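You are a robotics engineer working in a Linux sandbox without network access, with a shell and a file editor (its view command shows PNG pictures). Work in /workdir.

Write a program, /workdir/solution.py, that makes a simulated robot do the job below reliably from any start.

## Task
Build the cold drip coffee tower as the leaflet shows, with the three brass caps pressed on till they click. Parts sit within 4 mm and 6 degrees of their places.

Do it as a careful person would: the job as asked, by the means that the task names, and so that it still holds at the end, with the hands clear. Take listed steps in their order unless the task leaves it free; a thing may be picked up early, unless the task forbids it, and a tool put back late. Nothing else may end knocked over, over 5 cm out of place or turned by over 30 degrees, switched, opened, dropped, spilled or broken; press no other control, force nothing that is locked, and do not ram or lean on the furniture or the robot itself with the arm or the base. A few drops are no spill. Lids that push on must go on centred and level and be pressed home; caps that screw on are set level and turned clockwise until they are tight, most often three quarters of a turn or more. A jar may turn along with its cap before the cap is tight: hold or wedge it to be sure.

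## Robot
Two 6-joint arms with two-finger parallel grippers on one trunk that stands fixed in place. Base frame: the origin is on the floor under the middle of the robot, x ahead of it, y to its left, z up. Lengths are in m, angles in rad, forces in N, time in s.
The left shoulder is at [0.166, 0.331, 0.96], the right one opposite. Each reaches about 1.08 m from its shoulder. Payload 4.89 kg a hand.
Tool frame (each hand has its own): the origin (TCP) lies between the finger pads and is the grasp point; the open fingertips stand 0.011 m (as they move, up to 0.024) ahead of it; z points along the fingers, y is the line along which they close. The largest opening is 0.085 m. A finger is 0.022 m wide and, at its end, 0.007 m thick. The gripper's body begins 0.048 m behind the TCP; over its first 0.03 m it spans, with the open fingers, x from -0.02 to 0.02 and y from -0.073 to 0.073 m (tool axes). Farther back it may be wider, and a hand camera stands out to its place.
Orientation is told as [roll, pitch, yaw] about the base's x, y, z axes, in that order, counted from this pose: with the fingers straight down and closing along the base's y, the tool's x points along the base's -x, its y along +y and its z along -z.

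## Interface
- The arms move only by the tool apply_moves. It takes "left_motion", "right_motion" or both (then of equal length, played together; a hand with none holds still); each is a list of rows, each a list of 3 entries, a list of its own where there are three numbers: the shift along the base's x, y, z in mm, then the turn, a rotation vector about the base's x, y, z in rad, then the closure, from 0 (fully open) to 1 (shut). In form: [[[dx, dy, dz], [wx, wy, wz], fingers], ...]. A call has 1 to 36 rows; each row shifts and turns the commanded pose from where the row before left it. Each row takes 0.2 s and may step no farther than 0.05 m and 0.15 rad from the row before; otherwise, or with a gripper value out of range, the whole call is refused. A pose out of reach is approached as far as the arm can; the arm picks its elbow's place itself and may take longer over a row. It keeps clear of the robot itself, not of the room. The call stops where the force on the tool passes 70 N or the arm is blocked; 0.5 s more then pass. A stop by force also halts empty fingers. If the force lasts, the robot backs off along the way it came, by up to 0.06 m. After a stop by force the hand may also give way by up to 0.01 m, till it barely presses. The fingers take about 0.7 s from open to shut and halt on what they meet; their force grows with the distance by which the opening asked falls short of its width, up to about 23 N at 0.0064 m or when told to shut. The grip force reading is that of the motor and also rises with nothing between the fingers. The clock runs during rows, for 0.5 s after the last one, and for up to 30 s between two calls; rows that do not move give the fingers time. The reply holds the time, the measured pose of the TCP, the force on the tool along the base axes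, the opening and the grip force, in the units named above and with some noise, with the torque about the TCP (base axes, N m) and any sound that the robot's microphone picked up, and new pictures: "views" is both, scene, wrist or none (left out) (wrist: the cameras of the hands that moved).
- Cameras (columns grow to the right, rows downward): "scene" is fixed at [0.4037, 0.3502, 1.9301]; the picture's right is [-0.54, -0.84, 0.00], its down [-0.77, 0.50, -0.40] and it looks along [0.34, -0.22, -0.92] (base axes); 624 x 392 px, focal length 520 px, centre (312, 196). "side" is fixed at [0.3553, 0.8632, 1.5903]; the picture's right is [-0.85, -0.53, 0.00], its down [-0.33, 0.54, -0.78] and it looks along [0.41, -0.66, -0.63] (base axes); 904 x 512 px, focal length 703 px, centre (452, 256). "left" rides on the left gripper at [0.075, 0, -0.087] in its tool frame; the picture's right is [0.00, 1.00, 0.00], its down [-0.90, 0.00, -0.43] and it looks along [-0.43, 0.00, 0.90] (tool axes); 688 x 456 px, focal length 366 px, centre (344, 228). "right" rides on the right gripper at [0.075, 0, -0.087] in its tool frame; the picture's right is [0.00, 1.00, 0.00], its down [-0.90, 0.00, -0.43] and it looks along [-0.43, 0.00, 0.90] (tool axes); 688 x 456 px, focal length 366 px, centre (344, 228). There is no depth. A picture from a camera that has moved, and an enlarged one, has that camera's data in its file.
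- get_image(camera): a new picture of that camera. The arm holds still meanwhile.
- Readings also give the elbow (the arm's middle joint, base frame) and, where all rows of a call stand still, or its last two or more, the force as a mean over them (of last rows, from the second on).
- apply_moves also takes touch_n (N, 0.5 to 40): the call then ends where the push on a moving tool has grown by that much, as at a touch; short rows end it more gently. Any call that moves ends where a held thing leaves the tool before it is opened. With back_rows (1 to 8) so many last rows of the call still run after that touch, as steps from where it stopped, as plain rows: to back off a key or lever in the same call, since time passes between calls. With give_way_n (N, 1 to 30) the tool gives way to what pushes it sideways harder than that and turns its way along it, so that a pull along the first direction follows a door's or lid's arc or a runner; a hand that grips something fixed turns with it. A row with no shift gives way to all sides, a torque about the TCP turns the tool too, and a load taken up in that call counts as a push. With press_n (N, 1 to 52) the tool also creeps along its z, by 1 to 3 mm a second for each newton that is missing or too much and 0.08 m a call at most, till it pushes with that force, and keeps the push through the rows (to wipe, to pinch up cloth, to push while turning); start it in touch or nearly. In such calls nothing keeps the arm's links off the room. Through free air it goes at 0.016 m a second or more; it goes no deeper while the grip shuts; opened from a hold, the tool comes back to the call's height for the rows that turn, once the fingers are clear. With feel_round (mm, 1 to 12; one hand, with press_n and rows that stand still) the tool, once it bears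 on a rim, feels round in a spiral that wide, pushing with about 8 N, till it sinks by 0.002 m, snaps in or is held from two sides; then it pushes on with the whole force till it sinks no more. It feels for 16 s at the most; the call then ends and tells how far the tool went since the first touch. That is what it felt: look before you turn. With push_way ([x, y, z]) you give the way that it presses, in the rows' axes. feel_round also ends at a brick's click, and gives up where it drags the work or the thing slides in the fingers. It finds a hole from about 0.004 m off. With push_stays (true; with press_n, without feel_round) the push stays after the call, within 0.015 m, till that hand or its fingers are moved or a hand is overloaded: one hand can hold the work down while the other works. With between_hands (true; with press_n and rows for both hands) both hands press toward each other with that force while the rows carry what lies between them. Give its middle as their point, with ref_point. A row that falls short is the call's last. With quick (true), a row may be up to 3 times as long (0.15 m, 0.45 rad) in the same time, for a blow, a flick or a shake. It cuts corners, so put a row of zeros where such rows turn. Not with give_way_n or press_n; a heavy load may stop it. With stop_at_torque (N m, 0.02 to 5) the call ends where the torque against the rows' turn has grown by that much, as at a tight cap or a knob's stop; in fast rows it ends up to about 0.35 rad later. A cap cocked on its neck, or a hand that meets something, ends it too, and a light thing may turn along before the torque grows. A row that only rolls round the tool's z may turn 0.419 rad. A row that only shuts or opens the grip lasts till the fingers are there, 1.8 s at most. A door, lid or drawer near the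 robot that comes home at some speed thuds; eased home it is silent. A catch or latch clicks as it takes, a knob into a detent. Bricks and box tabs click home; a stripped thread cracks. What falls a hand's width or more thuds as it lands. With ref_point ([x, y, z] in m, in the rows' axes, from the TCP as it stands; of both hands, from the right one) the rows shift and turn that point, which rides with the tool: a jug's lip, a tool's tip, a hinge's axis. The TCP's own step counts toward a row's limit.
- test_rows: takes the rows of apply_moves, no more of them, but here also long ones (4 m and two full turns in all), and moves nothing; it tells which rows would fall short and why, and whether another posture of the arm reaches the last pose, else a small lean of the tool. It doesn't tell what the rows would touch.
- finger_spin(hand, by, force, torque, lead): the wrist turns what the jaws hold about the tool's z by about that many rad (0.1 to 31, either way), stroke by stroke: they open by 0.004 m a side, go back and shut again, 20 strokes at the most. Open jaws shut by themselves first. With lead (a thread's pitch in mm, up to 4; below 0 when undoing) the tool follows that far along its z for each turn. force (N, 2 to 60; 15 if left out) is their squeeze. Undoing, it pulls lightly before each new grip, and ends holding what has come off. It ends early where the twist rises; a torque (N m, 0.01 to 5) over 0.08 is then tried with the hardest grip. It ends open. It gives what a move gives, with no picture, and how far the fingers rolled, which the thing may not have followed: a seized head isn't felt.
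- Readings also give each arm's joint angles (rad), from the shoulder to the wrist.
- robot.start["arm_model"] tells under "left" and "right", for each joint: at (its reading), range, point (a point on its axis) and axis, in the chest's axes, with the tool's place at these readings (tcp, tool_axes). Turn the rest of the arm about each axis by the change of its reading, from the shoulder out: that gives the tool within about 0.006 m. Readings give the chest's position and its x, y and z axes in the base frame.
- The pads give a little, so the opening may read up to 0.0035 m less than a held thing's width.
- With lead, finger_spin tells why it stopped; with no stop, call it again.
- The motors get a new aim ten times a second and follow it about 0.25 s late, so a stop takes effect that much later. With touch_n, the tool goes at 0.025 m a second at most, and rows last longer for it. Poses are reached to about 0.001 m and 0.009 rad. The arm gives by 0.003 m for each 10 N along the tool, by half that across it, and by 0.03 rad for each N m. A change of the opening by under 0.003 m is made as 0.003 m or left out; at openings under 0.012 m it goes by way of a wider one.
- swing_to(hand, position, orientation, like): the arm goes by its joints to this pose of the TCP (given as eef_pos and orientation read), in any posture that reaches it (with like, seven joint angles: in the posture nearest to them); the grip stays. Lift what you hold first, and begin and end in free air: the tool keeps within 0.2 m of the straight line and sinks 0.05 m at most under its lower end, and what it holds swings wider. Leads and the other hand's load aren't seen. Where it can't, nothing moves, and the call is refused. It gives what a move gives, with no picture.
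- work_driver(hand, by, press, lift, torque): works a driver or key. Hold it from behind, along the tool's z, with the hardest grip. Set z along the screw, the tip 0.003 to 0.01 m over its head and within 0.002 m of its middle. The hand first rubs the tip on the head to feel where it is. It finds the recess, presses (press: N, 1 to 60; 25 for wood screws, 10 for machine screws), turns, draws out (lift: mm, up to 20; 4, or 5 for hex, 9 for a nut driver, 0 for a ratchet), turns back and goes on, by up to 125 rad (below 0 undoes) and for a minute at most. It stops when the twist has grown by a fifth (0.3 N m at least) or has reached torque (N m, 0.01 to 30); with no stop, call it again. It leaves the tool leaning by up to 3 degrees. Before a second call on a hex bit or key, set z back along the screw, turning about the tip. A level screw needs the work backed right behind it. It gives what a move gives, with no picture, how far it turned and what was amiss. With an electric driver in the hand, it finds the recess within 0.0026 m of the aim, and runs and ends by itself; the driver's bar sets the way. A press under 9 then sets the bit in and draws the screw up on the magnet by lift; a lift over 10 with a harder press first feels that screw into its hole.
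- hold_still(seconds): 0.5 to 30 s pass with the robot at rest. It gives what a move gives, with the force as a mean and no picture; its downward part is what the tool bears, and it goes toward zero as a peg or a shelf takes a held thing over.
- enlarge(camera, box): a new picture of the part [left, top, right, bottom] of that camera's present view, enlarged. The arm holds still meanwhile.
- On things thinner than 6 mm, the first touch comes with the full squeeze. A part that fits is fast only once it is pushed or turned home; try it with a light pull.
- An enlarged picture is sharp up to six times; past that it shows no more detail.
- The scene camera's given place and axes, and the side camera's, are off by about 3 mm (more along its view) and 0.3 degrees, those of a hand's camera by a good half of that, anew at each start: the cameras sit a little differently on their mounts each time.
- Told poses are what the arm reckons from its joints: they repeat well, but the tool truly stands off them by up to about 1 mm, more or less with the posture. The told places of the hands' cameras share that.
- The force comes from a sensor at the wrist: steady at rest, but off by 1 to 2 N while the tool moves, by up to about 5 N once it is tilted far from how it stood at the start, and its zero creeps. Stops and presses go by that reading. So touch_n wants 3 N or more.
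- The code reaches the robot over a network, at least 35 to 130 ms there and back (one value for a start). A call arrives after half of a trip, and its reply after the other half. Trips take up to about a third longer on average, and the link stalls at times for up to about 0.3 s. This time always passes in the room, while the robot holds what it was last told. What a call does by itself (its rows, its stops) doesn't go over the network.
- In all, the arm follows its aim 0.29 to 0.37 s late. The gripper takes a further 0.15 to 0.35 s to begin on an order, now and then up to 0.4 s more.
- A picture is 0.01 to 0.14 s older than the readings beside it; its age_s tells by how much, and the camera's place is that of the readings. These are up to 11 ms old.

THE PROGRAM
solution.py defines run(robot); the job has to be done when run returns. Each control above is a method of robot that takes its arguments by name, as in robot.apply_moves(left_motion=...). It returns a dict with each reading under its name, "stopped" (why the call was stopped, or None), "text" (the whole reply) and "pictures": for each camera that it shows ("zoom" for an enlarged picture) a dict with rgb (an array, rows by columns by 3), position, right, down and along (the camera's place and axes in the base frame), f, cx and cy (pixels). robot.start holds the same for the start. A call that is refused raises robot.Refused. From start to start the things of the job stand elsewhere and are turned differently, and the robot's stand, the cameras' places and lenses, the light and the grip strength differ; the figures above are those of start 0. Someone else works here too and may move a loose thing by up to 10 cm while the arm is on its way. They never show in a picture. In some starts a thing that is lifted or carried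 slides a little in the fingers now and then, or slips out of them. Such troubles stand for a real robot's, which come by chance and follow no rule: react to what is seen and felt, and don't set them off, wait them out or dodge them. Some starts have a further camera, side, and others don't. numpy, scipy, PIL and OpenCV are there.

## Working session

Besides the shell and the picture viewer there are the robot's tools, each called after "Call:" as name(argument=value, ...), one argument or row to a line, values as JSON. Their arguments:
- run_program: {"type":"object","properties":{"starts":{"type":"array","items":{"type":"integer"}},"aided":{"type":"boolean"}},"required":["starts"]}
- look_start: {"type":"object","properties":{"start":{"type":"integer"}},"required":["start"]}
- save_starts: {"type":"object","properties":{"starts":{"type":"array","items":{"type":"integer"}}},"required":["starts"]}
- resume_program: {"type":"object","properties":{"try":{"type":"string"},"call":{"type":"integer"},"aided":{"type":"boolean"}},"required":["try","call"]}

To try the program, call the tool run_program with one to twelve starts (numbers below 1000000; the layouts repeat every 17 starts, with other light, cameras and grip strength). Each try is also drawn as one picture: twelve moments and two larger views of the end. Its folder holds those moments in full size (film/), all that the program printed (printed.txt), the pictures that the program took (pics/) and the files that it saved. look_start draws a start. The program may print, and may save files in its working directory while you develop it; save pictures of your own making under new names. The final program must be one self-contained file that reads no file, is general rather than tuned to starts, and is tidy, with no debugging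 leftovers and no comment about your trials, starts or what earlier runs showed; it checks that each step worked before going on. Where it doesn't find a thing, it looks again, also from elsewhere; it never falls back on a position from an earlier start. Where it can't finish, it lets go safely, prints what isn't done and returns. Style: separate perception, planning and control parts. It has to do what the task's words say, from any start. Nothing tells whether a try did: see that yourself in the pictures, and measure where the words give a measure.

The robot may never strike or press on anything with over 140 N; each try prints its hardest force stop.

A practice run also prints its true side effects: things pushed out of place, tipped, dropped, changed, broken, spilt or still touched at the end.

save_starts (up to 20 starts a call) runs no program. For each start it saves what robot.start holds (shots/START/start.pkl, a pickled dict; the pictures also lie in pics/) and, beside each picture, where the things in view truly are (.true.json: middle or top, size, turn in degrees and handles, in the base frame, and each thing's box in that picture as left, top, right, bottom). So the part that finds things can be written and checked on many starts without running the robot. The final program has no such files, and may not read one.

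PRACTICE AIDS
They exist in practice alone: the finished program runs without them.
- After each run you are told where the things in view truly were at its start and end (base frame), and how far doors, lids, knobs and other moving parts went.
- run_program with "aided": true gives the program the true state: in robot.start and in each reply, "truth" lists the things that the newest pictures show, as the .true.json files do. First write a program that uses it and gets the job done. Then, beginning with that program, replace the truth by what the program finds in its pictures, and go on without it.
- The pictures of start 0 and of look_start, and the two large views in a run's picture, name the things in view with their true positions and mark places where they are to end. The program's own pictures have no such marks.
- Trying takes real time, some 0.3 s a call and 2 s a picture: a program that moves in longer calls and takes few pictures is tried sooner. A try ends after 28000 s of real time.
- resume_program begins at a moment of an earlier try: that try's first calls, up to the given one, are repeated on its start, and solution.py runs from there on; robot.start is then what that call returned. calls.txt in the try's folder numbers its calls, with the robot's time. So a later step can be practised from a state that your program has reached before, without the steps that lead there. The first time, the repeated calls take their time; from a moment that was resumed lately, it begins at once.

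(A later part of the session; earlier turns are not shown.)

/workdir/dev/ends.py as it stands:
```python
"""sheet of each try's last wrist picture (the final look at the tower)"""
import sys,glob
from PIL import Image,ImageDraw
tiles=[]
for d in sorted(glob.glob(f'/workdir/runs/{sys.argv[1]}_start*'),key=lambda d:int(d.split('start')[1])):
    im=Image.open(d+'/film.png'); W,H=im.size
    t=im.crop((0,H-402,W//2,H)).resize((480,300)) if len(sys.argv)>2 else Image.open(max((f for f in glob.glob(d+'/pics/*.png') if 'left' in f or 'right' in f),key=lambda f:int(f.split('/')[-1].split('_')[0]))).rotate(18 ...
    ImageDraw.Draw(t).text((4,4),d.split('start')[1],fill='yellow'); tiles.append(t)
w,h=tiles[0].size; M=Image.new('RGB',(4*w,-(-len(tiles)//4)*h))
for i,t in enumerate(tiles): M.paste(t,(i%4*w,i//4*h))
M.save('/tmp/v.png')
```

View /tmp/v.png

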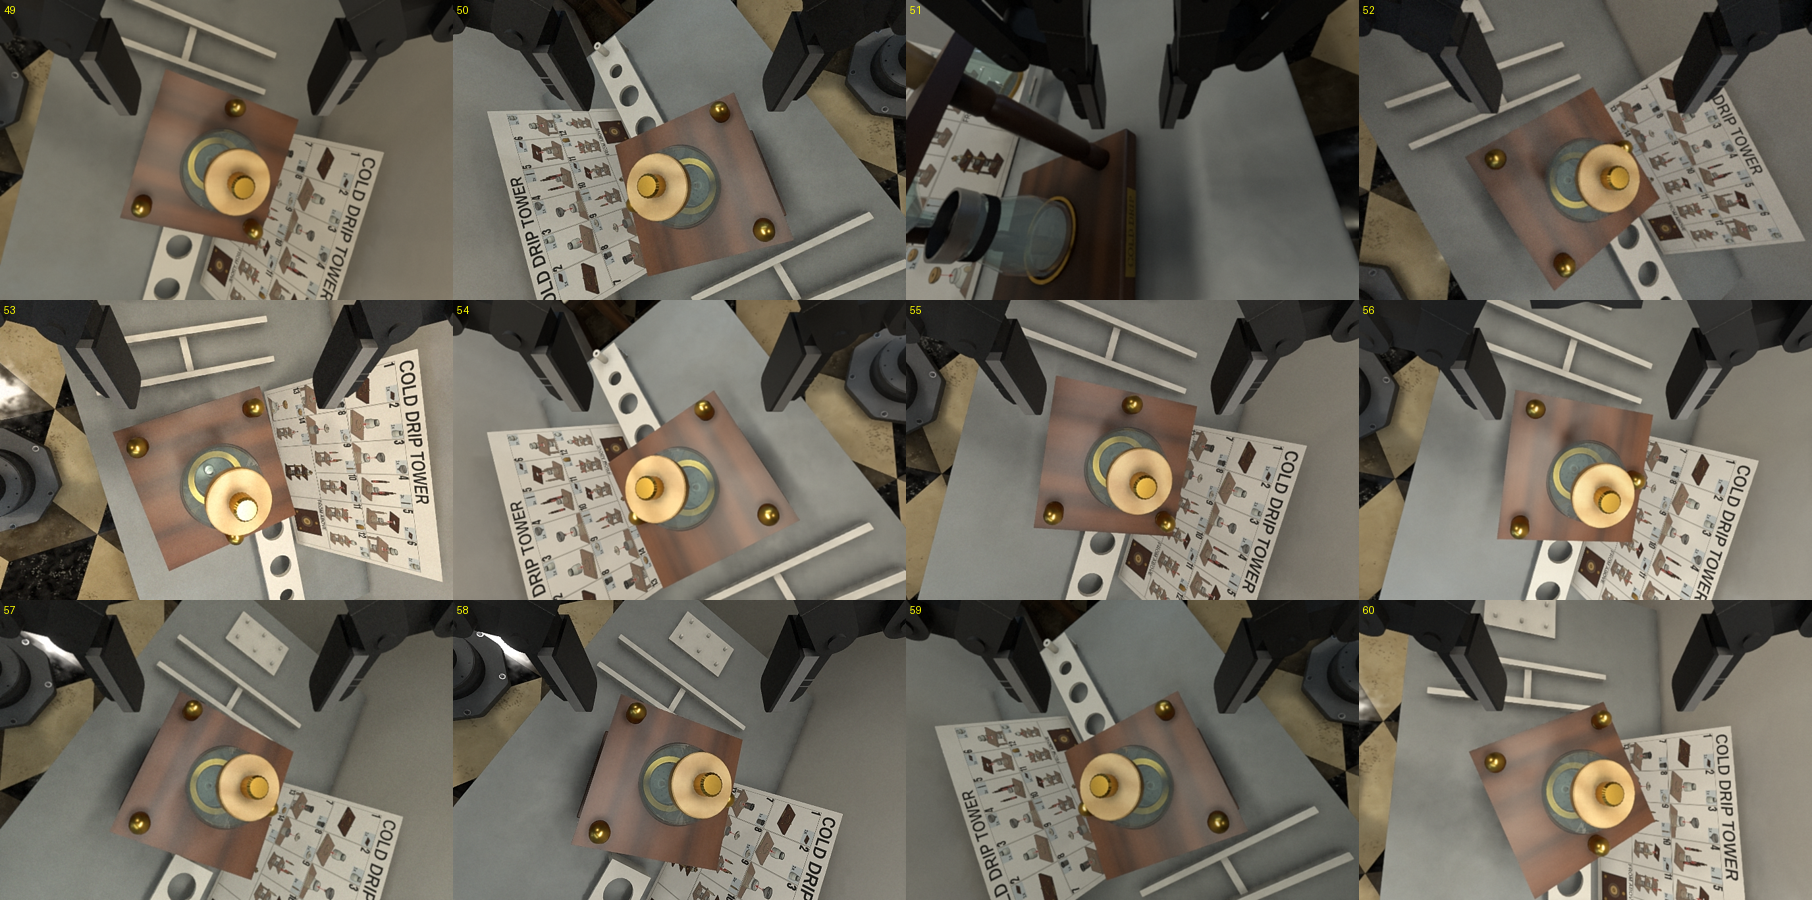

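Call:
run_program(
  starts=[61,62,63,64,65,66,67,68,69,70,71,72],
)

```text
start 61: the program ran to its end; ended at 909 s after 362 calls; force stops 0; side effects: none; picture: runs/032_start61/film.png
truly, at the start (base frame, m): tower base middle [0.833, 0.019, 0.757], turned -90.0 degrees; long post middle [0.775, 0.49, 0.831], turned -90.0 degrees; short post middle [0.775, 0.43, 0.816], turned -90.0 degrees; long post middle [0.835, 0.49, 0.831], turned -90.0 degrees; short post middle [0.835, 0.43, 0.816], turned -90.0 degrees; long post middle [0.895, 0.49, 0.831], turned -90.0 degrees; short post middle [0.895, 0.43, 0.816], turned -90.0 degrees; tower plate middle [0.75, 0.27, 0.771], turned -90.0 degrees; tower plate middle [0.96, 0.27, 0.771], turned 90.0 degrees; carafe middle [0.787, -0.236, 0.781], turned 168.0 degrees; drip funnel middle [0.95, -0.35, 0.808], turned -90.0 degrees; coffee chamber middle [0.675, -0.239, 0.78], turned -6.0 degrees; filter sieve middle [0.782, -0.386, 0.771], turned 93.0 degrees; drip spreader middle [0.687, -0.376, 0.752], turned 137.0 degrees; water globe middle [0.95, -0.165, 0.833], turned -90.0 degrees; globe stopper middle [0.674, -0.048, 0.749], turned -47.0 degrees
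truly, at the end (base frame, m): tower base middle [0.833, 0.019, 0.757], turned -90.0 degrees; long post middle [0.905, 0.019, 0.841], turned -120.0 degrees; long post middle [0.767, -0.051, 0.841], turned -85.0 degrees; short post middle [0.767, -0.051, 0.973], turned -129.0 degrees; long post middle [0.767, 0.089, 0.841], turned -74.0 degrees; short post middle [0.766, 0.089, 0.973], turned -120.0 degrees; tower plate middle [0.832, 0.02, 0.901], turned -90.0 degrees; tower plate middle [0.832, 0.019, 1.018], turned -90.0 degrees; carafe middle [0.832, 0.019, 0.801], turned -172.0 degrees; drip funnel middle [0.833, 0.019, 0.836], turned -40.0 degrees; coffee chamber middle [0.834, 0.02, 0.902], turned 19.0 degrees; filter sieve middle [0.833, 0.02, 0.923], turned 127.0 degrees; drip spreader middle [0.834, 0.021, 0.959], turned 173.0 degrees; water globe middle [0.832, 0.019, 1.051], turned -85.0 degrees; globe stopper middle [0.832, 0.019, 1.113], turned -36.0 degrees; drip rod middle [0.832, 0.018, 1.081], turned -50.0 degrees
built 19 t=909

start 62: the program ran to its end; ended at 1108 s after 428 calls; force stops 0; side effects: none; picture: runs/032_start62/film.png
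truly, at the start (base frame, m): tower base middle [0.835, 0.035, 0.757], turned -165.0 degrees; long post middle [0.775, 0.49, 0.831], turned -90.0 degrees; short post middle [0.775, 0.43, 0.816], turned -90.0 degrees; long post middle [0.835, 0.49, 0.831], turned -90.0 degrees; short post middle [0.835, 0.43, 0.816], turned -90.0 degrees; long post middle [0.895, 0.49, 0.831], turned -90.0 degrees; short post middle [0.895, 0.43, 0.816], turned -90.0 degrees; tower plate middle [0.75, 0.27, 0.771], turned -90.0 degrees; tower plate middle [0.96, 0.27, 0.771], turned 90.0 degrees; carafe middle [0.786, -0.153, 0.781], turned 160.0 degrees; drip funnel middle [0.95, -0.35, 0.808], turned -90.0 degrees; coffee chamber middle [0.681, -0.296, 0.78], turned -25.0 degrees; filter sieve middle [0.797, -0.32, 0.771], turned -89.0 degrees; drip spreader middle [0.848, -0.438, 0.752], turned 130.0 degrees; water globe middle [0.95, -0.165, 0.833], turned -90.0 degrees; globe stopper middle [0.713, -0.444, 0.749], turned -169.0 degrees
truly, at the end (base frame, m): tower base middle [0.835, 0.035, 0.757], turned -165.0 degrees; long post middle [0.886, 0.116, 0.841], turned -100.0 degrees; short post middle [0.885, 0.116, 0.973], turned -113.0 degrees; long post middle [0.853, -0.036, 0.841], turned -125.0 degrees; short post middle [0.853, -0.036, 0.973], turned -125.0 degrees; long post middle [0.75, 0.081, 0.841], turned -75.0 degrees; short post middle [0.75, 0.081, 0.973], turned -120.0 degrees; tower plate middle [0.835, 0.035, 0.901], turned -165.0 degrees; tower plate middle [0.834, 0.035, 1.018], turned -165.0 degrees; carafe middle [0.835, 0.035, 0.801], turned 175.0 degrees; drip funnel middle [0.836, 0.034, 0.836], turned -40.0 degrees; coffee chamber middle [0.836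, 0.036, 0.902], turned 0.0 degrees; filter sieve middle [0.836, 0.036, 0.923], turned -69.0 degrees; drip spreader middle [0.836, 0.036, 0.959], turned 165.0 degrees; water globe middle [0.835, 0.035, 1.051], turned -85.0 degrees; globe stopper middle [0.835, 0.035, 1.113], turned -129.0 degrees
Setback: the cap isn't between the fingers
Setback: the cap can't be put there as it is held
Setback: the right hand didn't arrive (None)
built 19 t=1108

start 63: the program ran to its end; ended at 907 s after 363 calls; force stops 0; side effects: none; picture: runs/032_start63/film.png
truly, at the start (base frame, m): tower base middle [0.86, 0.021, 0.757], turned -85.0 degrees; long post middle [0.775, 0.49, 0.831], turned -90.0 degrees; short post middle [0.775, 0.43, 0.816], turned -90.0 degrees; long post middle [0.835, 0.49, 0.831], turned -90.0 degrees; short post middle [0.835, 0.43, 0.816], turned -90.0 degrees; long post middle [0.895, 0.49, 0.831], turned -90.0 degrees; short post middle [0.895, 0.43, 0.816], turned -90.0 degrees; tower plate middle [0.75, 0.27, 0.771], turned -90.0 degrees; tower plate middle [0.96, 0.27, 0.771], turned 90.0 degrees; carafe middle [0.69, -0.272, 0.781], turned -18.0 degrees; drip funnel middle [0.95, -0.35, 0.808], turned -90.0 degrees; coffee chamber middle [0.95, -0.265, 0.801], turned -90.0 degrees; filter sieve middle [0.874, -0.448, 0.771], turned 157.0 degrees; drip spreader middle [0.78, -0.146, 0.752], turned 88.0 degrees; water globe middle [0.95, -0.165, 0.833], turned -90.0 degrees; globe stopper middle [0.667, -0.088, 0.749], turned 45.0 degrees
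truly, at the end (base frame, m): tower base middle [0.86, 0.021, 0.757], turned -85.0 degrees; long post middle [0.933, 0.028, 0.841], turned -120.0 degrees; short post middle [0.933, 0.028, 0.973], turned -120.0 degrees; long post middle [0.801, -0.055, 0.841], turned -84.0 degrees; short post middle [0.802, -0.055, 0.973], turned -130.0 degrees; long post middle [0.789, 0.085, 0.841], turned -75.0 degrees; short post middle [0.789, 0.085, 0.973], turned -120.0 degrees; tower plate middle [0.86, 0.021, 0.901], turned -85.0 degrees; tower plate middle [0.861, 0.022, 1.018], turned -85.0 degrees; carafe middle [0.861, 0.022, 0.801], turned 2.0 degrees; drip funnel middle [0.861, 0.021, 0.836], turned -36.0 degrees; coffee chamber middle [0.861, 0.021, 0.902], turned -101.0 degrees; filter sieve middle [0.861, 0.021, 0.923], turned -177.0 degrees; drip spreader middle [0.862, 0.021, 0.959], turned 92.0 degrees; water globe middle [0.862, 0.022, 1.051], turned -85.0 degrees; globe stopper middle [0.862, 0.022, 1.113], turned 50.0 degrees
built 19 t=907

start 64: the program ran to its end; ended at 977 s after 379 calls; force stops 0; side effects: none; picture: runs/032_start64/film.png
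truly, at the start (base frame, m): tower base middle [0.795, -0.021, 0.757], turned -178.0 degrees; long post middle [0.775, 0.44, 0.831], turned -90.0 degrees; short post middle [0.775, 0.38, 0.816], turned -90.0 degrees; long post middle [0.835, 0.44, 0.831], turned -90.0 degrees; short post middle [0.835, 0.38, 0.816], turned -90.0 degrees; long post middle [0.895, 0.44, 0.831], turned -90.0 degrees; short post middle [0.895, 0.38, 0.816], turned -90.0 degrees; tower plate middle [0.75, 0.22, 0.771], turned -90.0 degrees; tower plate middle [0.96, 0.22, 0.771], turned 90.0 degrees; carafe middle [0.793, -0.194, 0.781], turned 92.0 degrees; drip funnel middle [0.95, -0.4, 0.808], turned -90.0 degrees; coffee chamber middle [0.852, -0.352, 0.78], turned 15.0 degrees; filter sieve middle [0.815, -0.45, 0.771], turned -74.0 degrees; drip spreader middle [0.726, -0.314, 0.752], turned -67.0 degrees; water globe middle [0.95, -0.215, 0.833], turned -90.0 degrees; globe stopper middle [1.039, -0.462, 0.749], turned -4.0 degrees
truly, at the end (base frame, m): tower base middle [0.795, -0.021, 0.757], turned -178.0 degrees; long post middle [0.864, 0.048, 0.841], turned -105.0 degrees; short post middle [0.864, 0.048, 0.973], turned -120.0 degrees; long post middle [0.797, -0.094, 0.841], turned -65.0 degrees; short post middle [0.797, -0.094, 0.973], turned -113.0 degrees; long post middle [0.723, 0.043, 0.841], turned -80.0 degrees; short post middle [0.724, 0.043, 0.973], turned -111.0 degrees; tower plate middle [0.795, -0.02, 0.901], turned -178.0 degrees; tower plate middle [0.795, -0.021, 1.018], turned -179.0 degrees; carafe middle [0.796, -0.021, 0.801], turned 101.0 degrees; drip funnel middle [0.797, -0.021, 0.836], turned -41.0 degrees; coffee chamber middle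 [0.795, -0.02, 0.902], turned 34.0 degrees; filter sieve middle [0.796, -0.021, 0.923], turned -38.0 degrees; drip spreader middle [0.796, -0.021, 0.959], turned -47.0 degrees; water globe middle [0.795, -0.02, 1.051], turned -70.0 degrees; globe stopper middle [0.795, -0.02, 1.113], turned 36.0 degrees
built 19 t=977

start 65: the program ran to its end; ended at 946 s after 371 calls; force stops 0; side effects: none; picture: runs/032_start65/film.png
truly, at the start (base frame, m): tower base middle [0.868, 0.044, 0.757], turned -100.0 degrees; long post middle [0.775, 0.49, 0.831], turned -90.0 degrees; short post middle [0.775, 0.43, 0.816], turned -90.0 degrees; long post middle [0.835, 0.49, 0.831], turned -90.0 degrees; short post middle [0.835, 0.43, 0.816], turned -90.0 degrees; long post middle [0.895, 0.49, 0.831], turned -90.0 degrees; short post middle [0.895, 0.43, 0.816], turned -90.0 degrees; tower plate middle [0.75, 0.27, 0.771], turned -90.0 degrees; tower plate middle [0.96, 0.27, 0.771], turned 90.0 degrees; carafe middle [0.68, 0.036, 0.781], turned -172.0 degrees; drip funnel middle [0.95, -0.35, 0.808], turned -90.0 degrees; coffee chamber middle [0.95, -0.265, 0.801], turned -90.0 degrees; filter sieve middle [0.689, -0.112, 0.771], turned 110.0 degrees; drip spreader middle [0.844, -0.203, 0.752], turned 21.0 degrees; water globe middle [0.95, -0.165, 0.833], turned -90.0 degrees; globe stopper middle [0.692, -0.228, 0.749], turned -117.0 degrees
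truly, at the end (base frame, m): tower base middle [0.868, 0.044, 0.757], turned -100.0 degrees; long post middle [0.94, 0.032, 0.841], turned -126.0 degrees; short post middle [0.94, 0.032, 0.973], turned -119.0 degrees; long post middle [0.815, 0.125, 0.841], turned -71.0 degrees; short post middle [0.815, 0.125, 0.973], turned -115.0 degrees; long post middle [0.791, -0.014, 0.841], turned -80.0 degrees; short post middle [0.791, -0.014, 0.973], turned -125.0 degrees; tower plate middle [0.868, 0.044, 0.901], turned -100.0 degrees; tower plate middle [0.868, 0.045, 1.018], turned -100.0 degrees; carafe middle [0.868, 0.044, 0.801], turned -172.0 degrees; drip funnel middle [0.869, 0.044, 0.836], turned -35.0 degrees; coffee chamber middle [0.869, 0.044, 0.902], turned -100.0 degrees; filter sieve middle [0.87, 0.044, 0.923], turned 124.0 degrees; drip spreader middle [0.87, 0.044, 0.959], turned 41.0 degrees; water globe middle [0.868, 0.046, 1.051], turned -59.0 degrees; globe stopper middle [0.869, 0.047, 1.113], turned -107.0 degrees
built 19 t=946

start 66: the program ran to its end; ended at 1095 s after 435 calls; force stops 0; side effects: none; picture: runs/032_start66/film.png
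truly, at the start (base frame, m): tower base middle [0.924, 0.055, 0.757], turned -1.0 degrees; long post middle [0.775, 0.49, 0.831], turned -90.0 degrees; short post middle [0.775, 0.43, 0.816], turned -90.0 degrees; long post middle [0.835, 0.49, 0.831], turned -90.0 degrees; short post middle [0.835, 0.43, 0.816], turned -90.0 degrees; long post middle [0.895, 0.49, 0.831], turned -90.0 degrees; short post middle [0.895, 0.43, 0.816], turned -90.0 degrees; tower plate middle [0.75, 0.27, 0.771], turned -90.0 degrees; tower plate middle [0.96, 0.27, 0.771], turned 90.0 degrees; carafe middle [0.728, 0.101, 0.781], turned -91.0 degrees; drip funnel middle [0.95, -0.35, 0.808], turned -90.0 degrees; coffee chamber middle [0.95, -0.265, 0.801], turned -90.0 degrees; filter sieve middle [0.79, -0.178, 0.771], turned 179.0 degrees; drip spreader middle [0.669, -0.101, 0.752], turned 155.0 degrees; water globe middle [0.95, -0.165, 0.833], turned -90.0 degrees; globe stopper middle [0.75, -0.266, 0.749], turned 42.0 degrees
truly, at the end (base frame, m): tower base middle [0.924, 0.055, 0.757], turned -1.0 degrees; long post middle [0.993, -0.013, 0.841], turned -115.0 degrees; short post middle [0.993, -0.013, 0.973], turned -130.0 degrees; long post middle [0.925, 0.128, 0.841], turned -70.0 degrees; short post middle [0.925, 0.128, 0.973], turned -115.0 degrees; long post middle [0.852, -0.01, 0.841], turned -80.0 degrees; short post middle [0.852, -0.01, 0.973], turned -124.0 degrees; tower plate middle [0.924, 0.055, 0.901], turned -1.0 degrees; tower plate middle [0.924, 0.055, 1.018], turned -1.0 degrees; carafe middle [0.924, 0.054, 0.801], turned -90.0 degrees; drip funnel middle [0.925, 0.054, 0.836], turned 5.0 degrees; coffee chamber middle [0.925, 0.055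, 0.902], turned -96.0 degrees; filter sieve middle [0.925, 0.055, 0.923], turned -165.0 degrees; drip spreader middle [0.925, 0.055, 0.959], turned 170.0 degrees; water globe middle [0.924, 0.054, 1.051], turned 53.0 degrees; globe stopper middle [0.924, 0.054, 1.113], turned 52.0 degrees
Setback: the globe isn't in its place
built 19 t=1095

start 67: the program ran to its end; ended at 1071 s after 413 calls; force stops 0; side effects: none; picture: runs/032_start67/film.png
truly, at the start (base frame, m): tower base middle [0.86, 0.095, 0.757], turned -101.0 degrees; long post middle [0.775, 0.54, 0.831], turned -90.0 degrees; short post middle [0.775, 0.48, 0.816], turned -90.0 degrees; long post middle [0.835, 0.54, 0.831], turned -90.0 degrees; short post middle [0.835, 0.48, 0.816], turned -90.0 degrees; long post middle [0.895, 0.54, 0.831], turned -90.0 degrees; short post middle [0.895, 0.48, 0.816], turned -90.0 degrees; tower plate middle [0.75, 0.32, 0.771], turned -90.0 degrees; tower plate middle [0.96, 0.32, 0.771], turned 90.0 degrees; carafe middle [0.648, -0.168, 0.781], turned -179.0 degrees; drip funnel middle [0.95, -0.3, 0.808], turned -90.0 degrees; coffee chamber middle [0.817, -0.283, 0.78], turned -2.0 degrees; filter sieve middle [0.67, -0.029, 0.771], turned 130.0 degrees; drip spreader middle [0.878, -0.399, 0.752], turned -22.0 degrees; water globe middle [0.95, -0.115, 0.833], turned -90.0 degrees; globe stopper middle [1.071, -0.302, 0.749], turned 10.0 degrees
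truly, at the end (base frame, m): tower base middle [0.86, 0.095, 0.757], turned -101.0 degrees; long post middle [0.932, 0.081, 0.841], turned -118.0 degrees; short post middle [0.931, 0.081, 0.973], turned -120.0 degrees; long post middle [0.809, 0.177, 0.841], turned -70.0 degrees; short post middle [0.81, 0.178, 0.973], turned -115.0 degrees; long post middle [0.781, 0.04, 0.841], turned -80.0 degrees; short post middle [0.782, 0.039, 0.973], turned -125.0 degrees; tower plate middle [0.859, 0.095, 0.901], turned -102.0 degrees; tower plate middle [0.86, 0.095, 1.018], turned -101.0 degrees; carafe middle [0.861, 0.096, 0.801], turned -163.0 degrees; drip funnel middle [0.862, 0.096, 0.836], turned -35.0 degrees; coffee chamber middle [0.86, 0.095, 0.902], turned 23.0 degrees; filter sieve middle [0.861, 0.095, 0.923], turned 146.0 degrees; drip spreader middle [0.861, 0.095, 0.959], turned 7.0 degrees; water globe middle [0.861, 0.095, 1.051], turned 108.0 degrees; globe stopper middle [0.861, 0.095, 1.113], turned -175.0 degrees
built 19 t=1071

start 68: the program ran to its end; ended at 950 s after 380 calls; force stops 0; side effects: none; picture: runs/032_start68/film.png
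truly, at the start (base frame, m): tower base middle [0.841, 0.058, 0.757], turned -89.0 degrees; long post middle [0.775, 0.49, 0.831], turned -90.0 degrees; short post middle [0.775, 0.43, 0.816], turned -90.0 degrees; long post middle [0.835, 0.49, 0.831], turned -90.0 degrees; short post middle [0.835, 0.43, 0.816], turned -90.0 degrees; long post middle [0.895, 0.49, 0.831], turned -90.0 degrees; short post middle [0.895, 0.43, 0.816], turned -90.0 degrees; tower plate middle [0.75, 0.27, 0.771], turned -90.0 degrees; tower plate middle [0.96, 0.27, 0.771], turned 90.0 degrees; carafe middle [0.671, -0.061, 0.781], turned 166.0 degrees; drip funnel middle [0.95, -0.35, 0.808], turned -90.0 degrees; coffee chamber middle [0.783, -0.164, 0.78], turned -28.0 degrees; filter sieve middle [0.869, -0.29, 0.771], turned -26.0 degrees; drip spreader middle [0.8, -0.412, 0.752], turned 67.0 degrees; water globe middle [0.95, -0.165, 0.833], turned -90.0 degrees; globe stopper middle [0.643, -0.325, 0.749], turned -101.0 degrees
truly, at the end (base frame, m): tower base middle [0.841, 0.058, 0.757], turned -89.0 degrees; long post middle [0.914, 0.059, 0.841], turned -120.0 degrees; short post middle [0.914, 0.059, 0.973], turned -120.0 degrees; long post middle [0.777, -0.014, 0.841], turned -80.0 degrees; short post middle [0.777, -0.014, 0.973], turned -124.0 degrees; long post middle [0.774, 0.127, 0.841], turned -70.0 degrees; short post middle [0.774, 0.127, 0.973], turned -115.0 degrees; tower plate middle [0.841, 0.058, 0.901], turned -89.0 degrees; tower plate middle [0.842, 0.058, 1.018], turned -88.0 degrees; carafe middle [0.842, 0.058, 0.801], turned 180.0 degrees; drip funnel middle [0.842, 0.058, 0.836], turned -35.0 degrees; coffee chamber middle [0.842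, 0.058, 0.902], turned -13.0 degrees; filter sieve middle [0.843, 0.058, 0.923], turned 0.0 degrees; drip spreader middle [0.843, 0.058, 0.959], turned 107.0 degrees; water globe middle [0.842, 0.059, 1.051], turned -65.0 degrees; globe stopper middle [0.842, 0.059, 1.113], turned -71.0 degrees
built 19 t=950

start 69: the program ran to its end; ended at 1075 s after 408 calls; force stops 0; side effects: none; picture: runs/032_start69/film.png
truly, at the start (base frame, m): tower base middle [0.841, 0.142, 0.757], turned -86.0 degrees; long post middle [0.775, 0.59, 0.831], turned -90.0 degrees; short post middle [0.775, 0.53, 0.816], turned -90.0 degrees; long post middle [0.835, 0.59, 0.831], turned -90.0 degrees; short post middle [0.835, 0.53, 0.816], turned -90.0 degrees; long post middle [0.895, 0.59, 0.831], turned -90.0 degrees; short post middle [0.895, 0.53, 0.816], turned -90.0 degrees; tower plate middle [0.75, 0.37, 0.771], turned -90.0 degrees; tower plate middle [0.96, 0.37, 0.771], turned 90.0 degrees; carafe middle [0.676, 0.117, 0.781], turned -4.0 degrees; drip funnel middle [0.95, -0.25, 0.808], turned -90.0 degrees; coffee chamber middle [0.753, -0.265, 0.78], turned -148.0 degrees; filter sieve middle [1.052, -0.258, 0.771], turned 86.0 degrees; drip spreader middle [0.824, -0.377, 0.752], turned -79.0 degrees; water globe middle [0.95, -0.065, 0.833], turned -90.0 degrees; globe stopper middle [0.763, -0.09, 0.749], turned -21.0 degrees
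truly, at the end (base frame, m): tower base middle [0.841, 0.142, 0.757], turned -86.0 degrees; long post middle [0.914, 0.147, 0.841], turned -129.0 degrees; short post middle [0.914, 0.146, 0.973], turned -115.0 degrees; long post middle [0.78, 0.067, 0.841], turned -75.0 degrees; short post middle [0.78, 0.068, 0.973], turned -120.0 degrees; long post middle [0.771, 0.208, 0.841], turned -65.0 degrees; short post middle [0.77, 0.208, 0.973], turned -110.0 degrees; tower plate middle [0.841, 0.142, 0.901], turned -86.0 degrees; tower plate middle [0.841, 0.142, 1.018], turned -86.0 degrees; carafe middle [0.842, 0.142, 0.801], turned -4.0 degrees; drip funnel middle [0.843, 0.143, 0.836], turned -30.0 degrees; coffee chamber middle [0.841, 0.142, 0.902], turned -118.0 degrees; filter sieve middle [0.841, 0.142, 0.923], turned 106.0 degrees; drip spreader middle [0.841, 0.142, 0.959], turned -49.0 degrees; water globe middle [0.841, 0.142, 1.051], turned 129.0 degrees; globe stopper middle [0.841, 0.142, 1.113], turned -1.0 degrees
Setback: the sieve isn't between the fingers
Setback: the globe isn't in its place
built 19 t=1075

start 70: the program ran to its end; ended at 948 s after 371 calls; force stops 0; side effects: none; picture: runs/032_start70/film.png
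truly, at the start (base frame, m): tower base middle [0.812, 0.005, 0.757], turned -175.0 degrees; long post middle [0.775, 0.44, 0.831], turned -90.0 degrees; short post middle [0.775, 0.38, 0.816], turned -90.0 degrees; long post middle [0.835, 0.44, 0.831], turned -90.0 degrees; short post middle [0.835, 0.38, 0.816], turned -90.0 degrees; long post middle [0.895, 0.44, 0.831], turned -90.0 degrees; short post middle [0.895, 0.38, 0.816], turned -90.0 degrees; tower plate middle [0.75, 0.22, 0.771], turned -90.0 degrees; tower plate middle [0.96, 0.22, 0.771], turned 90.0 degrees; carafe middle [0.716, -0.236, 0.781], turned -109.0 degrees; drip funnel middle [0.95, -0.4, 0.808], turned -90.0 degrees; coffee chamber middle [0.849, -0.23, 0.78], turned -97.0 degrees; filter sieve middle [0.818, -0.488, 0.771], turned 169.0 degrees; drip spreader middle [0.85, -0.399, 0.752], turned 71.0 degrees; water globe middle [0.95, -0.215, 0.833], turned -90.0 degrees; globe stopper middle [0.695, -0.479, 0.749], turned 76.0 degrees
truly, at the end (base frame, m): tower base middle [0.812, 0.005, 0.757], turned -175.0 degrees; long post middle [0.875, 0.077, 0.841], turned -104.0 degrees; short post middle [0.875, 0.077, 0.973], turned -120.0 degrees; long post middle [0.818, -0.068, 0.841], turned -55.0 degrees; short post middle [0.818, -0.068, 0.973], turned -115.0 degrees; long post middle [0.736, 0.065, 0.841], turned -81.0 degrees; short post middle [0.736, 0.065, 0.973], turned -109.0 degrees; tower plate middle [0.812, 0.004, 0.901], turned -175.0 degrees; tower plate middle [0.812, 0.005, 1.018], turned -174.0 degrees; carafe middle [0.812, 0.004, 0.801], turned -89.0 degrees; drip funnel middle [0.812, 0.003, 0.836], turned -40.0 degrees; coffee chamber middle [0.813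, 0.004, 0.902], turned -77.0 degrees; filter sieve middle [0.813, 0.004, 0.923], turned -156.0 degrees; drip spreader middle [0.813, 0.004, 0.959], turned 107.0 degrees; water globe middle [0.813, 0.005, 1.051], turned -70.0 degrees; globe stopper middle [0.813, 0.005, 1.113], turned 111.0 degrees
built 19 t=948

start 71: the program ran to its end; ended at 950 s after 383 calls; force stops 0; side effects: none; picture: runs/032_start71/film.png
truly, at the start (base frame, m): tower base middle [0.853, 0.081, 0.757], turned -90.0 degrees; long post middle [0.775, 0.54, 0.831], turned -90.0 degrees; short post middle [0.775, 0.48, 0.816], turned -90.0 degrees; long post middle [0.835, 0.54, 0.831], turned -90.0 degrees; short post middle [0.835, 0.48, 0.816], turned -90.0 degrees; long post middle [0.895, 0.54, 0.831], turned -90.0 degrees; short post middle [0.895, 0.48, 0.816], turned -90.0 degrees; tower plate middle [0.75, 0.32, 0.771], turned -90.0 degrees; tower plate middle [0.96, 0.32, 0.771], turned 90.0 degrees; carafe middle [0.675, 0.089, 0.781], turned 117.0 degrees; drip funnel middle [0.95, -0.3, 0.808], turned -90.0 degrees; coffee chamber middle [0.813, -0.408, 0.78], turned 86.0 degrees; filter sieve middle [0.714, -0.11, 0.771], turned -178.0 degrees; drip spreader middle [0.714, -0.409, 0.752], turned 60.0 degrees; water globe middle [0.95, -0.115, 0.833], turned -90.0 degrees; globe stopper middle [0.683, -0.321, 0.749], turned -81.0 degrees
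truly, at the end (base frame, m): tower base middle [0.853, 0.081, 0.757], turned -90.0 degrees; long post middle [0.925, 0.08, 0.841], turned -120.0 degrees; short post middle [0.925, 0.08, 0.973], turned -121.0 degrees; long post middle [0.787, 0.151, 0.841], turned -70.0 degrees; short post middle [0.786, 0.151, 0.973], turned -115.0 degrees; long post middle [0.786, 0.011, 0.841], turned -80.0 degrees; short post middle [0.786, 0.011, 0.973], turned -119.0 degrees; tower plate middle [0.852, 0.08, 0.901], turned -90.0 degrees; tower plate middle [0.852, 0.08, 1.018], turned -90.0 degrees; carafe middle [0.852, 0.079, 0.801], turned 117.0 degrees; drip funnel middle [0.852, 0.079, 0.836], turned -35.0 degrees; coffee chamber middle [0.852, 0.08, 0.902], turned 126.0 degrees; filter sieve middle [0.852, 0.08, 0.923], turned -164.0 degrees; drip spreader middle [0.853, 0.08, 0.959], turned 81.0 degrees; water globe middle [0.852, 0.08, 1.051], turned -75.0 degrees; globe stopper middle [0.851, 0.08, 1.113], turned -52.0 degrees
Setback: the spreader isn't between the fingers
built 19 t=950

start 72: the program ran to its end; ended at 942 s after 379 calls; force stops 0; side effects: none; picture: runs/032_start72/film.png
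truly, at the start (base frame, m): tower base middle [0.886, 0.042, 0.757], turned 7.0 degrees; long post middle [0.775, 0.49, 0.831], turned -90.0 degrees; short post middle [0.775, 0.43, 0.816], turned -90.0 degrees; long post middle [0.835, 0.49, 0.831], turned -90.0 degrees; short post middle [0.835, 0.43, 0.816], turned -90.0 degrees; long post middle [0.895, 0.49, 0.831], turned -90.0 degrees; short post middle [0.895, 0.43, 0.816], turned -90.0 degrees; tower plate middle [0.75, 0.27, 0.771], turned -90.0 degrees; tower plate middle [0.96, 0.27, 0.771], turned 90.0 degrees; carafe middle [0.707, -0.193, 0.781], turned -23.0 degrees; drip funnel middle [0.95, -0.35, 0.808], turned -90.0 degrees; coffee chamber middle [0.95, -0.265, 0.801], turned -90.0 degrees; filter sieve middle [1.028, -0.441, 0.771], turned 91.0 degrees; drip spreader middle [0.835, -0.422, 0.752], turned 51.0 degrees; water globe middle [0.95, -0.165, 0.833], turned -90.0 degrees; globe stopper middle [0.81, -0.268, 0.749], turned -27.0 degrees
truly, at the end (base frame, m): tower base middle [0.886, 0.042, 0.757], turned 7.0 degrees; long post middle [0.964, -0.015, 0.841], turned -121.0 degrees; short post middle [0.964, -0.015, 0.973], turned -125.0 degrees; long post middle [0.878, 0.114, 0.841], turned -69.0 degrees; short post middle [0.878, 0.114, 0.973], turned -115.0 degrees; long post middle [0.824, -0.032, 0.841], turned -80.0 degrees; short post middle [0.824, -0.032, 0.973], turned -126.0 degrees; tower plate middle [0.886, 0.042, 0.901], turned 7.0 degrees; tower plate middle [0.886, 0.042, 1.018], turned 6.0 degrees; carafe middle [0.887, 0.041, 0.801], turned -8.0 degrees; drip funnel middle [0.887, 0.042, 0.836], turned -10.0 degrees; coffee chamber middle [0.885, 0.042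, 0.902], turned -95.0 degrees; filter sieve middle [0.885, 0.042, 0.923], turned 111.0 degrees; drip spreader middle [0.885, 0.043, 0.959], turned 92.0 degrees; water globe middle [0.886, 0.042, 1.051], turned -75.0 degrees; globe stopper middle [0.885, 0.042, 1.113], turned -2.0 degrees
Setback: the right hand didn't arrive (stopped in row 5 (right hand): the held thing left the tool; the commanded pose is now the measured one)
built 19 t=942
```

```bash
cd /workdir; for s in $(seq 61 72); do echo -n "$s snaps $(grep -c snap runs/032_start$s/log.txt) thud $(grep -c thud runs/032_start$s/log.txt) left $(grep -c 'left the tool' runs/032_start$s/log.txt) "; grep -h "SLID" runs/032_start$s/log.txt | awk '{printf "%s;", $0}' | sed 's/  */ /g; s/sup[^;]*//g; s/SLID//g' | cut -c1-300; echo; done; python dev/ends.py 032; grep -A45 -m1 -B8 "cap isn't between" runs/032_start62/log.txt | cut -c1-180
```

```text
61 snaps 3 thud 0 left 0   left25 plate 1 d [-0.1 -0.9 -1.2] w0.6 ;

62 snaps 3 thud 0 left 0   right25 cap 1 d [-3.9 4.7 7.6] w44.7 ;

63 snaps 3 thud 0 left 0 
64 snaps 3 thud 0 left 0   left29 plate 1 d [-0.2 0.9 -0.3] w0.9 ;

65 snaps 3 thud 0 left 0 
66 snaps 3 thud 0 left 0 
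67 snaps 3 thud 0 left 0   left31 plate 1 d [-0.4 -0.7 -5.3] w1.2 ;  left56 plate 1 d [ 0.3 -0.9 -1.4] w0.4 ;  left63 plate 1 d [ 1.1 0. -7.7] w0.9 ;  left74 globe 1 d [ 5.9 -0.5 0.7] w0.7 ;

68 snaps 3 thud 0 left 0   left36 plate 1 d [ 0. -0.7 -1.1] w0.8 ;

69 snaps 3 thud 0 left 0 
70 snaps 3 thud 0 left 0 
71 snaps 3 thud 0 left 0   left50 short post 1 d [ -0.5 0.3 -14.7] w0.5 ;

72 snaps 3 thud 0 left 2   left14 long post 1 d [ 0. 0.2 -5.1] w0.1 ;  right14 chamber 1 d [ 0.2 -0.2 -2.1] w0.7 ;  left52 plate 1 d [-0.2 -1.1 -1. ] w0.6 ;

      hand left61 cap 1 d [ 0.  -0.  -0.2] w0.1 sup 0.78 n 50 lean 90.4 
    #246 t=601 {'touch_n': 5} | stopped in row 10 (left hand): touch {} F [0.2, 0.3, 0.4] z 769.2
    lowered to -0.2 lateral [ 0.1 -0.2]
      verify left62 cap 1 d [ 2.2 -0.   0. ] w0.3 sup 0.75 n 90 lean 90.0 
STEP cap 0 #249 t=606 real=999 cpu=55
  plan cap [661.5   2.9 751. ] l68/h22/5.0
      pre c0.97 left63 cap 1 d [-0.1 -0.7  0. ] w0.5 sup 0.63 n 0 lean 90.0 
      grasp left64 cap 1 d [0.1 0.4 0. ] w0.2 sup 0.07 n 91 lean 90.0 
  !! #254 the cap isn't between the fingers
  look [660.   0. 752.] 21 ('left65', array([581.7,  45.7, 995.8])) {'cap': 1}
      best [698.9 -47.  748.3] lean 90 95(10)
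  look [699.  -46.9 749.6] 14 ('left66', array([670.7, -96.7, 911.8])) {'cap': 1}
      best [699.6 -47.4 748. ] lean 90 94(10) 90(10)
      sight cap [700.3 -47.7 749. ] lean 90 yaw 131 sup 0.36 col 0.77 ov 0.81 
      sight cap [699.  -48.  750.4] lean 90 yaw 144 sup 0.42 col 0.70 ov 0.84 
  SEARCH 255 cap from [661.4   2.3 747.5] looks 2 cpu 8 found [(array([699. , -48. , 750.4]), 90)] truth []
  look [885.  118.2 981.5] 30 ('left67', array([ 766.9,  186.2, 1152.2])) {}
      verify left67 short post 1 d [0.1 0.1 0. ] w0.0 sup 0.70 n 127 lean 0.0 
STEP cap 0 #262 t=654 real=1070 cpu=64
  plan cap [ 662.2 -120.   751. ] l68/h22/4.8
      pre c0.90 left68 cap 1 d [ 0.2 -0.   0. ] w0.6 sup 0.69 n 0 lean 90.0 
      grasp left69 cap 1 d [-0.4  0.   0. ] w0.2 sup 0.70 n 90 lean 90.0 
    shut #269 21.6 24.8
      fit_illusion left69 cap 1 d [-0.  -0.4 -2.1] w0.0 sup 0.82 n 52 lean 90.0 
      hand left70 cap 1 d [ 0.1 -0.  -0.1] w0.0 sup 0.71 n 38 lean 90.0 
      hand left71 cap 1 d [0.  0.  0.1] w0.1 sup 0.81 n 38 lean 0.1 
      fit_bearers left71 plate 4 d [ 0.7 -0.4  0. ] w0.0 sup 0.77 n 137 lean 0.0 
      fit_bearers left71 short post 1 d [-0.1 -0.   0. ] w0.0 sup 0.67 n 54 lean 0.0 
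    #277 t=704 {'touch_n': 5} | stopped in row 18 (left hand): touch {} F [2.3, 2.0, 3.0] z 1047.8
    lowered to 1.6 lateral [-0.1  0.4]
    #278 t=708 {'touch_n': 18} | stopped in row 20 (left hand): touch {'heard': 'snap'} F [2.0, 1.7, 0.7] z 1043.7
      verify left72 cap 1 d [1.3 0.3 0. ] w0.0 sup 0.72 n 67 lean 0.0 
STEP cap 2 #282 t=714 real=1199 cpu=70
  plan cap [699.  -48.  750.4] r76/h20/5.4
      pre c0.77 right22 cap 1 d [-0.1 -1.1  0. ] w23.4 sup 0.37 n 0 lean 90.0 
STEP cap 2 #286 t=726 real=1214 cpu=71
  plan cap [699.  -49.  750.4] r76/h20/5.4
      pre c0.75 right23 cap 1 d [-0.  -0.1  0. ] w6.6 sup 0.42 n 0 lean 90.0 
      grasp right24 cap 1 d [-0.4  0.9  0. ] w0.2 sup 0.36 n 91 lean 90.0 
    shut #292 21.6 24.7
      fit_illusion right24 cap 1 d [-0.   0.1 -0.2] w0.0 sup 0.40 n 60 lean 90.0 
      SLID right25 cap 1 d [-3.9  4.7  7.6] w44.7 sup 0.66 n 48 lean 134.7 
  !! #294 the cap can't be put there as it is held
      hand right26 cap 1 d [ 0.  0. -0.] w0.2 sup 0.57 n 48 lean 89.9 
    #299 t=752 {'touch_n': 5} | stopped in row 10 (right hand): touch {} F [0.8, 0.7, 0.5] z 766.4
    lowered to -1.7 lateral [ 0.1 -0.2]
      verify right27 cap 1 d [ 1.3 -2.1  0. ] w0.3 sup 0.82 n 85 lean 90.0 
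  look [828.8  34.  762.3] 104 ('right28', array([ 711.4, -171.4,  928.6])) {}
      verify right28 base 1 d [ 0.2 -0.5  0. ] w0.1 sup 0.62 n 180 lean 0.0 
  look [851.  -34.8 981.5] 30 ('left73', array([ 812.2,   28.5, 1186.7])) {}
      verify left73 short post 1 d [0.1 0.2 0. ] w0.0 sup 0.61 n 43 lean 0.0 
STEP cap 2 #309 t=779 real=1289 cpu=73
  plan cap [661.3 -82.1 751. ] r68/h22/5.0
      pre c0.97 right29 cap 1 d [-0.1 -0.   0. ] w0.3 sup 0.70 n 0 lean 90.0 
```

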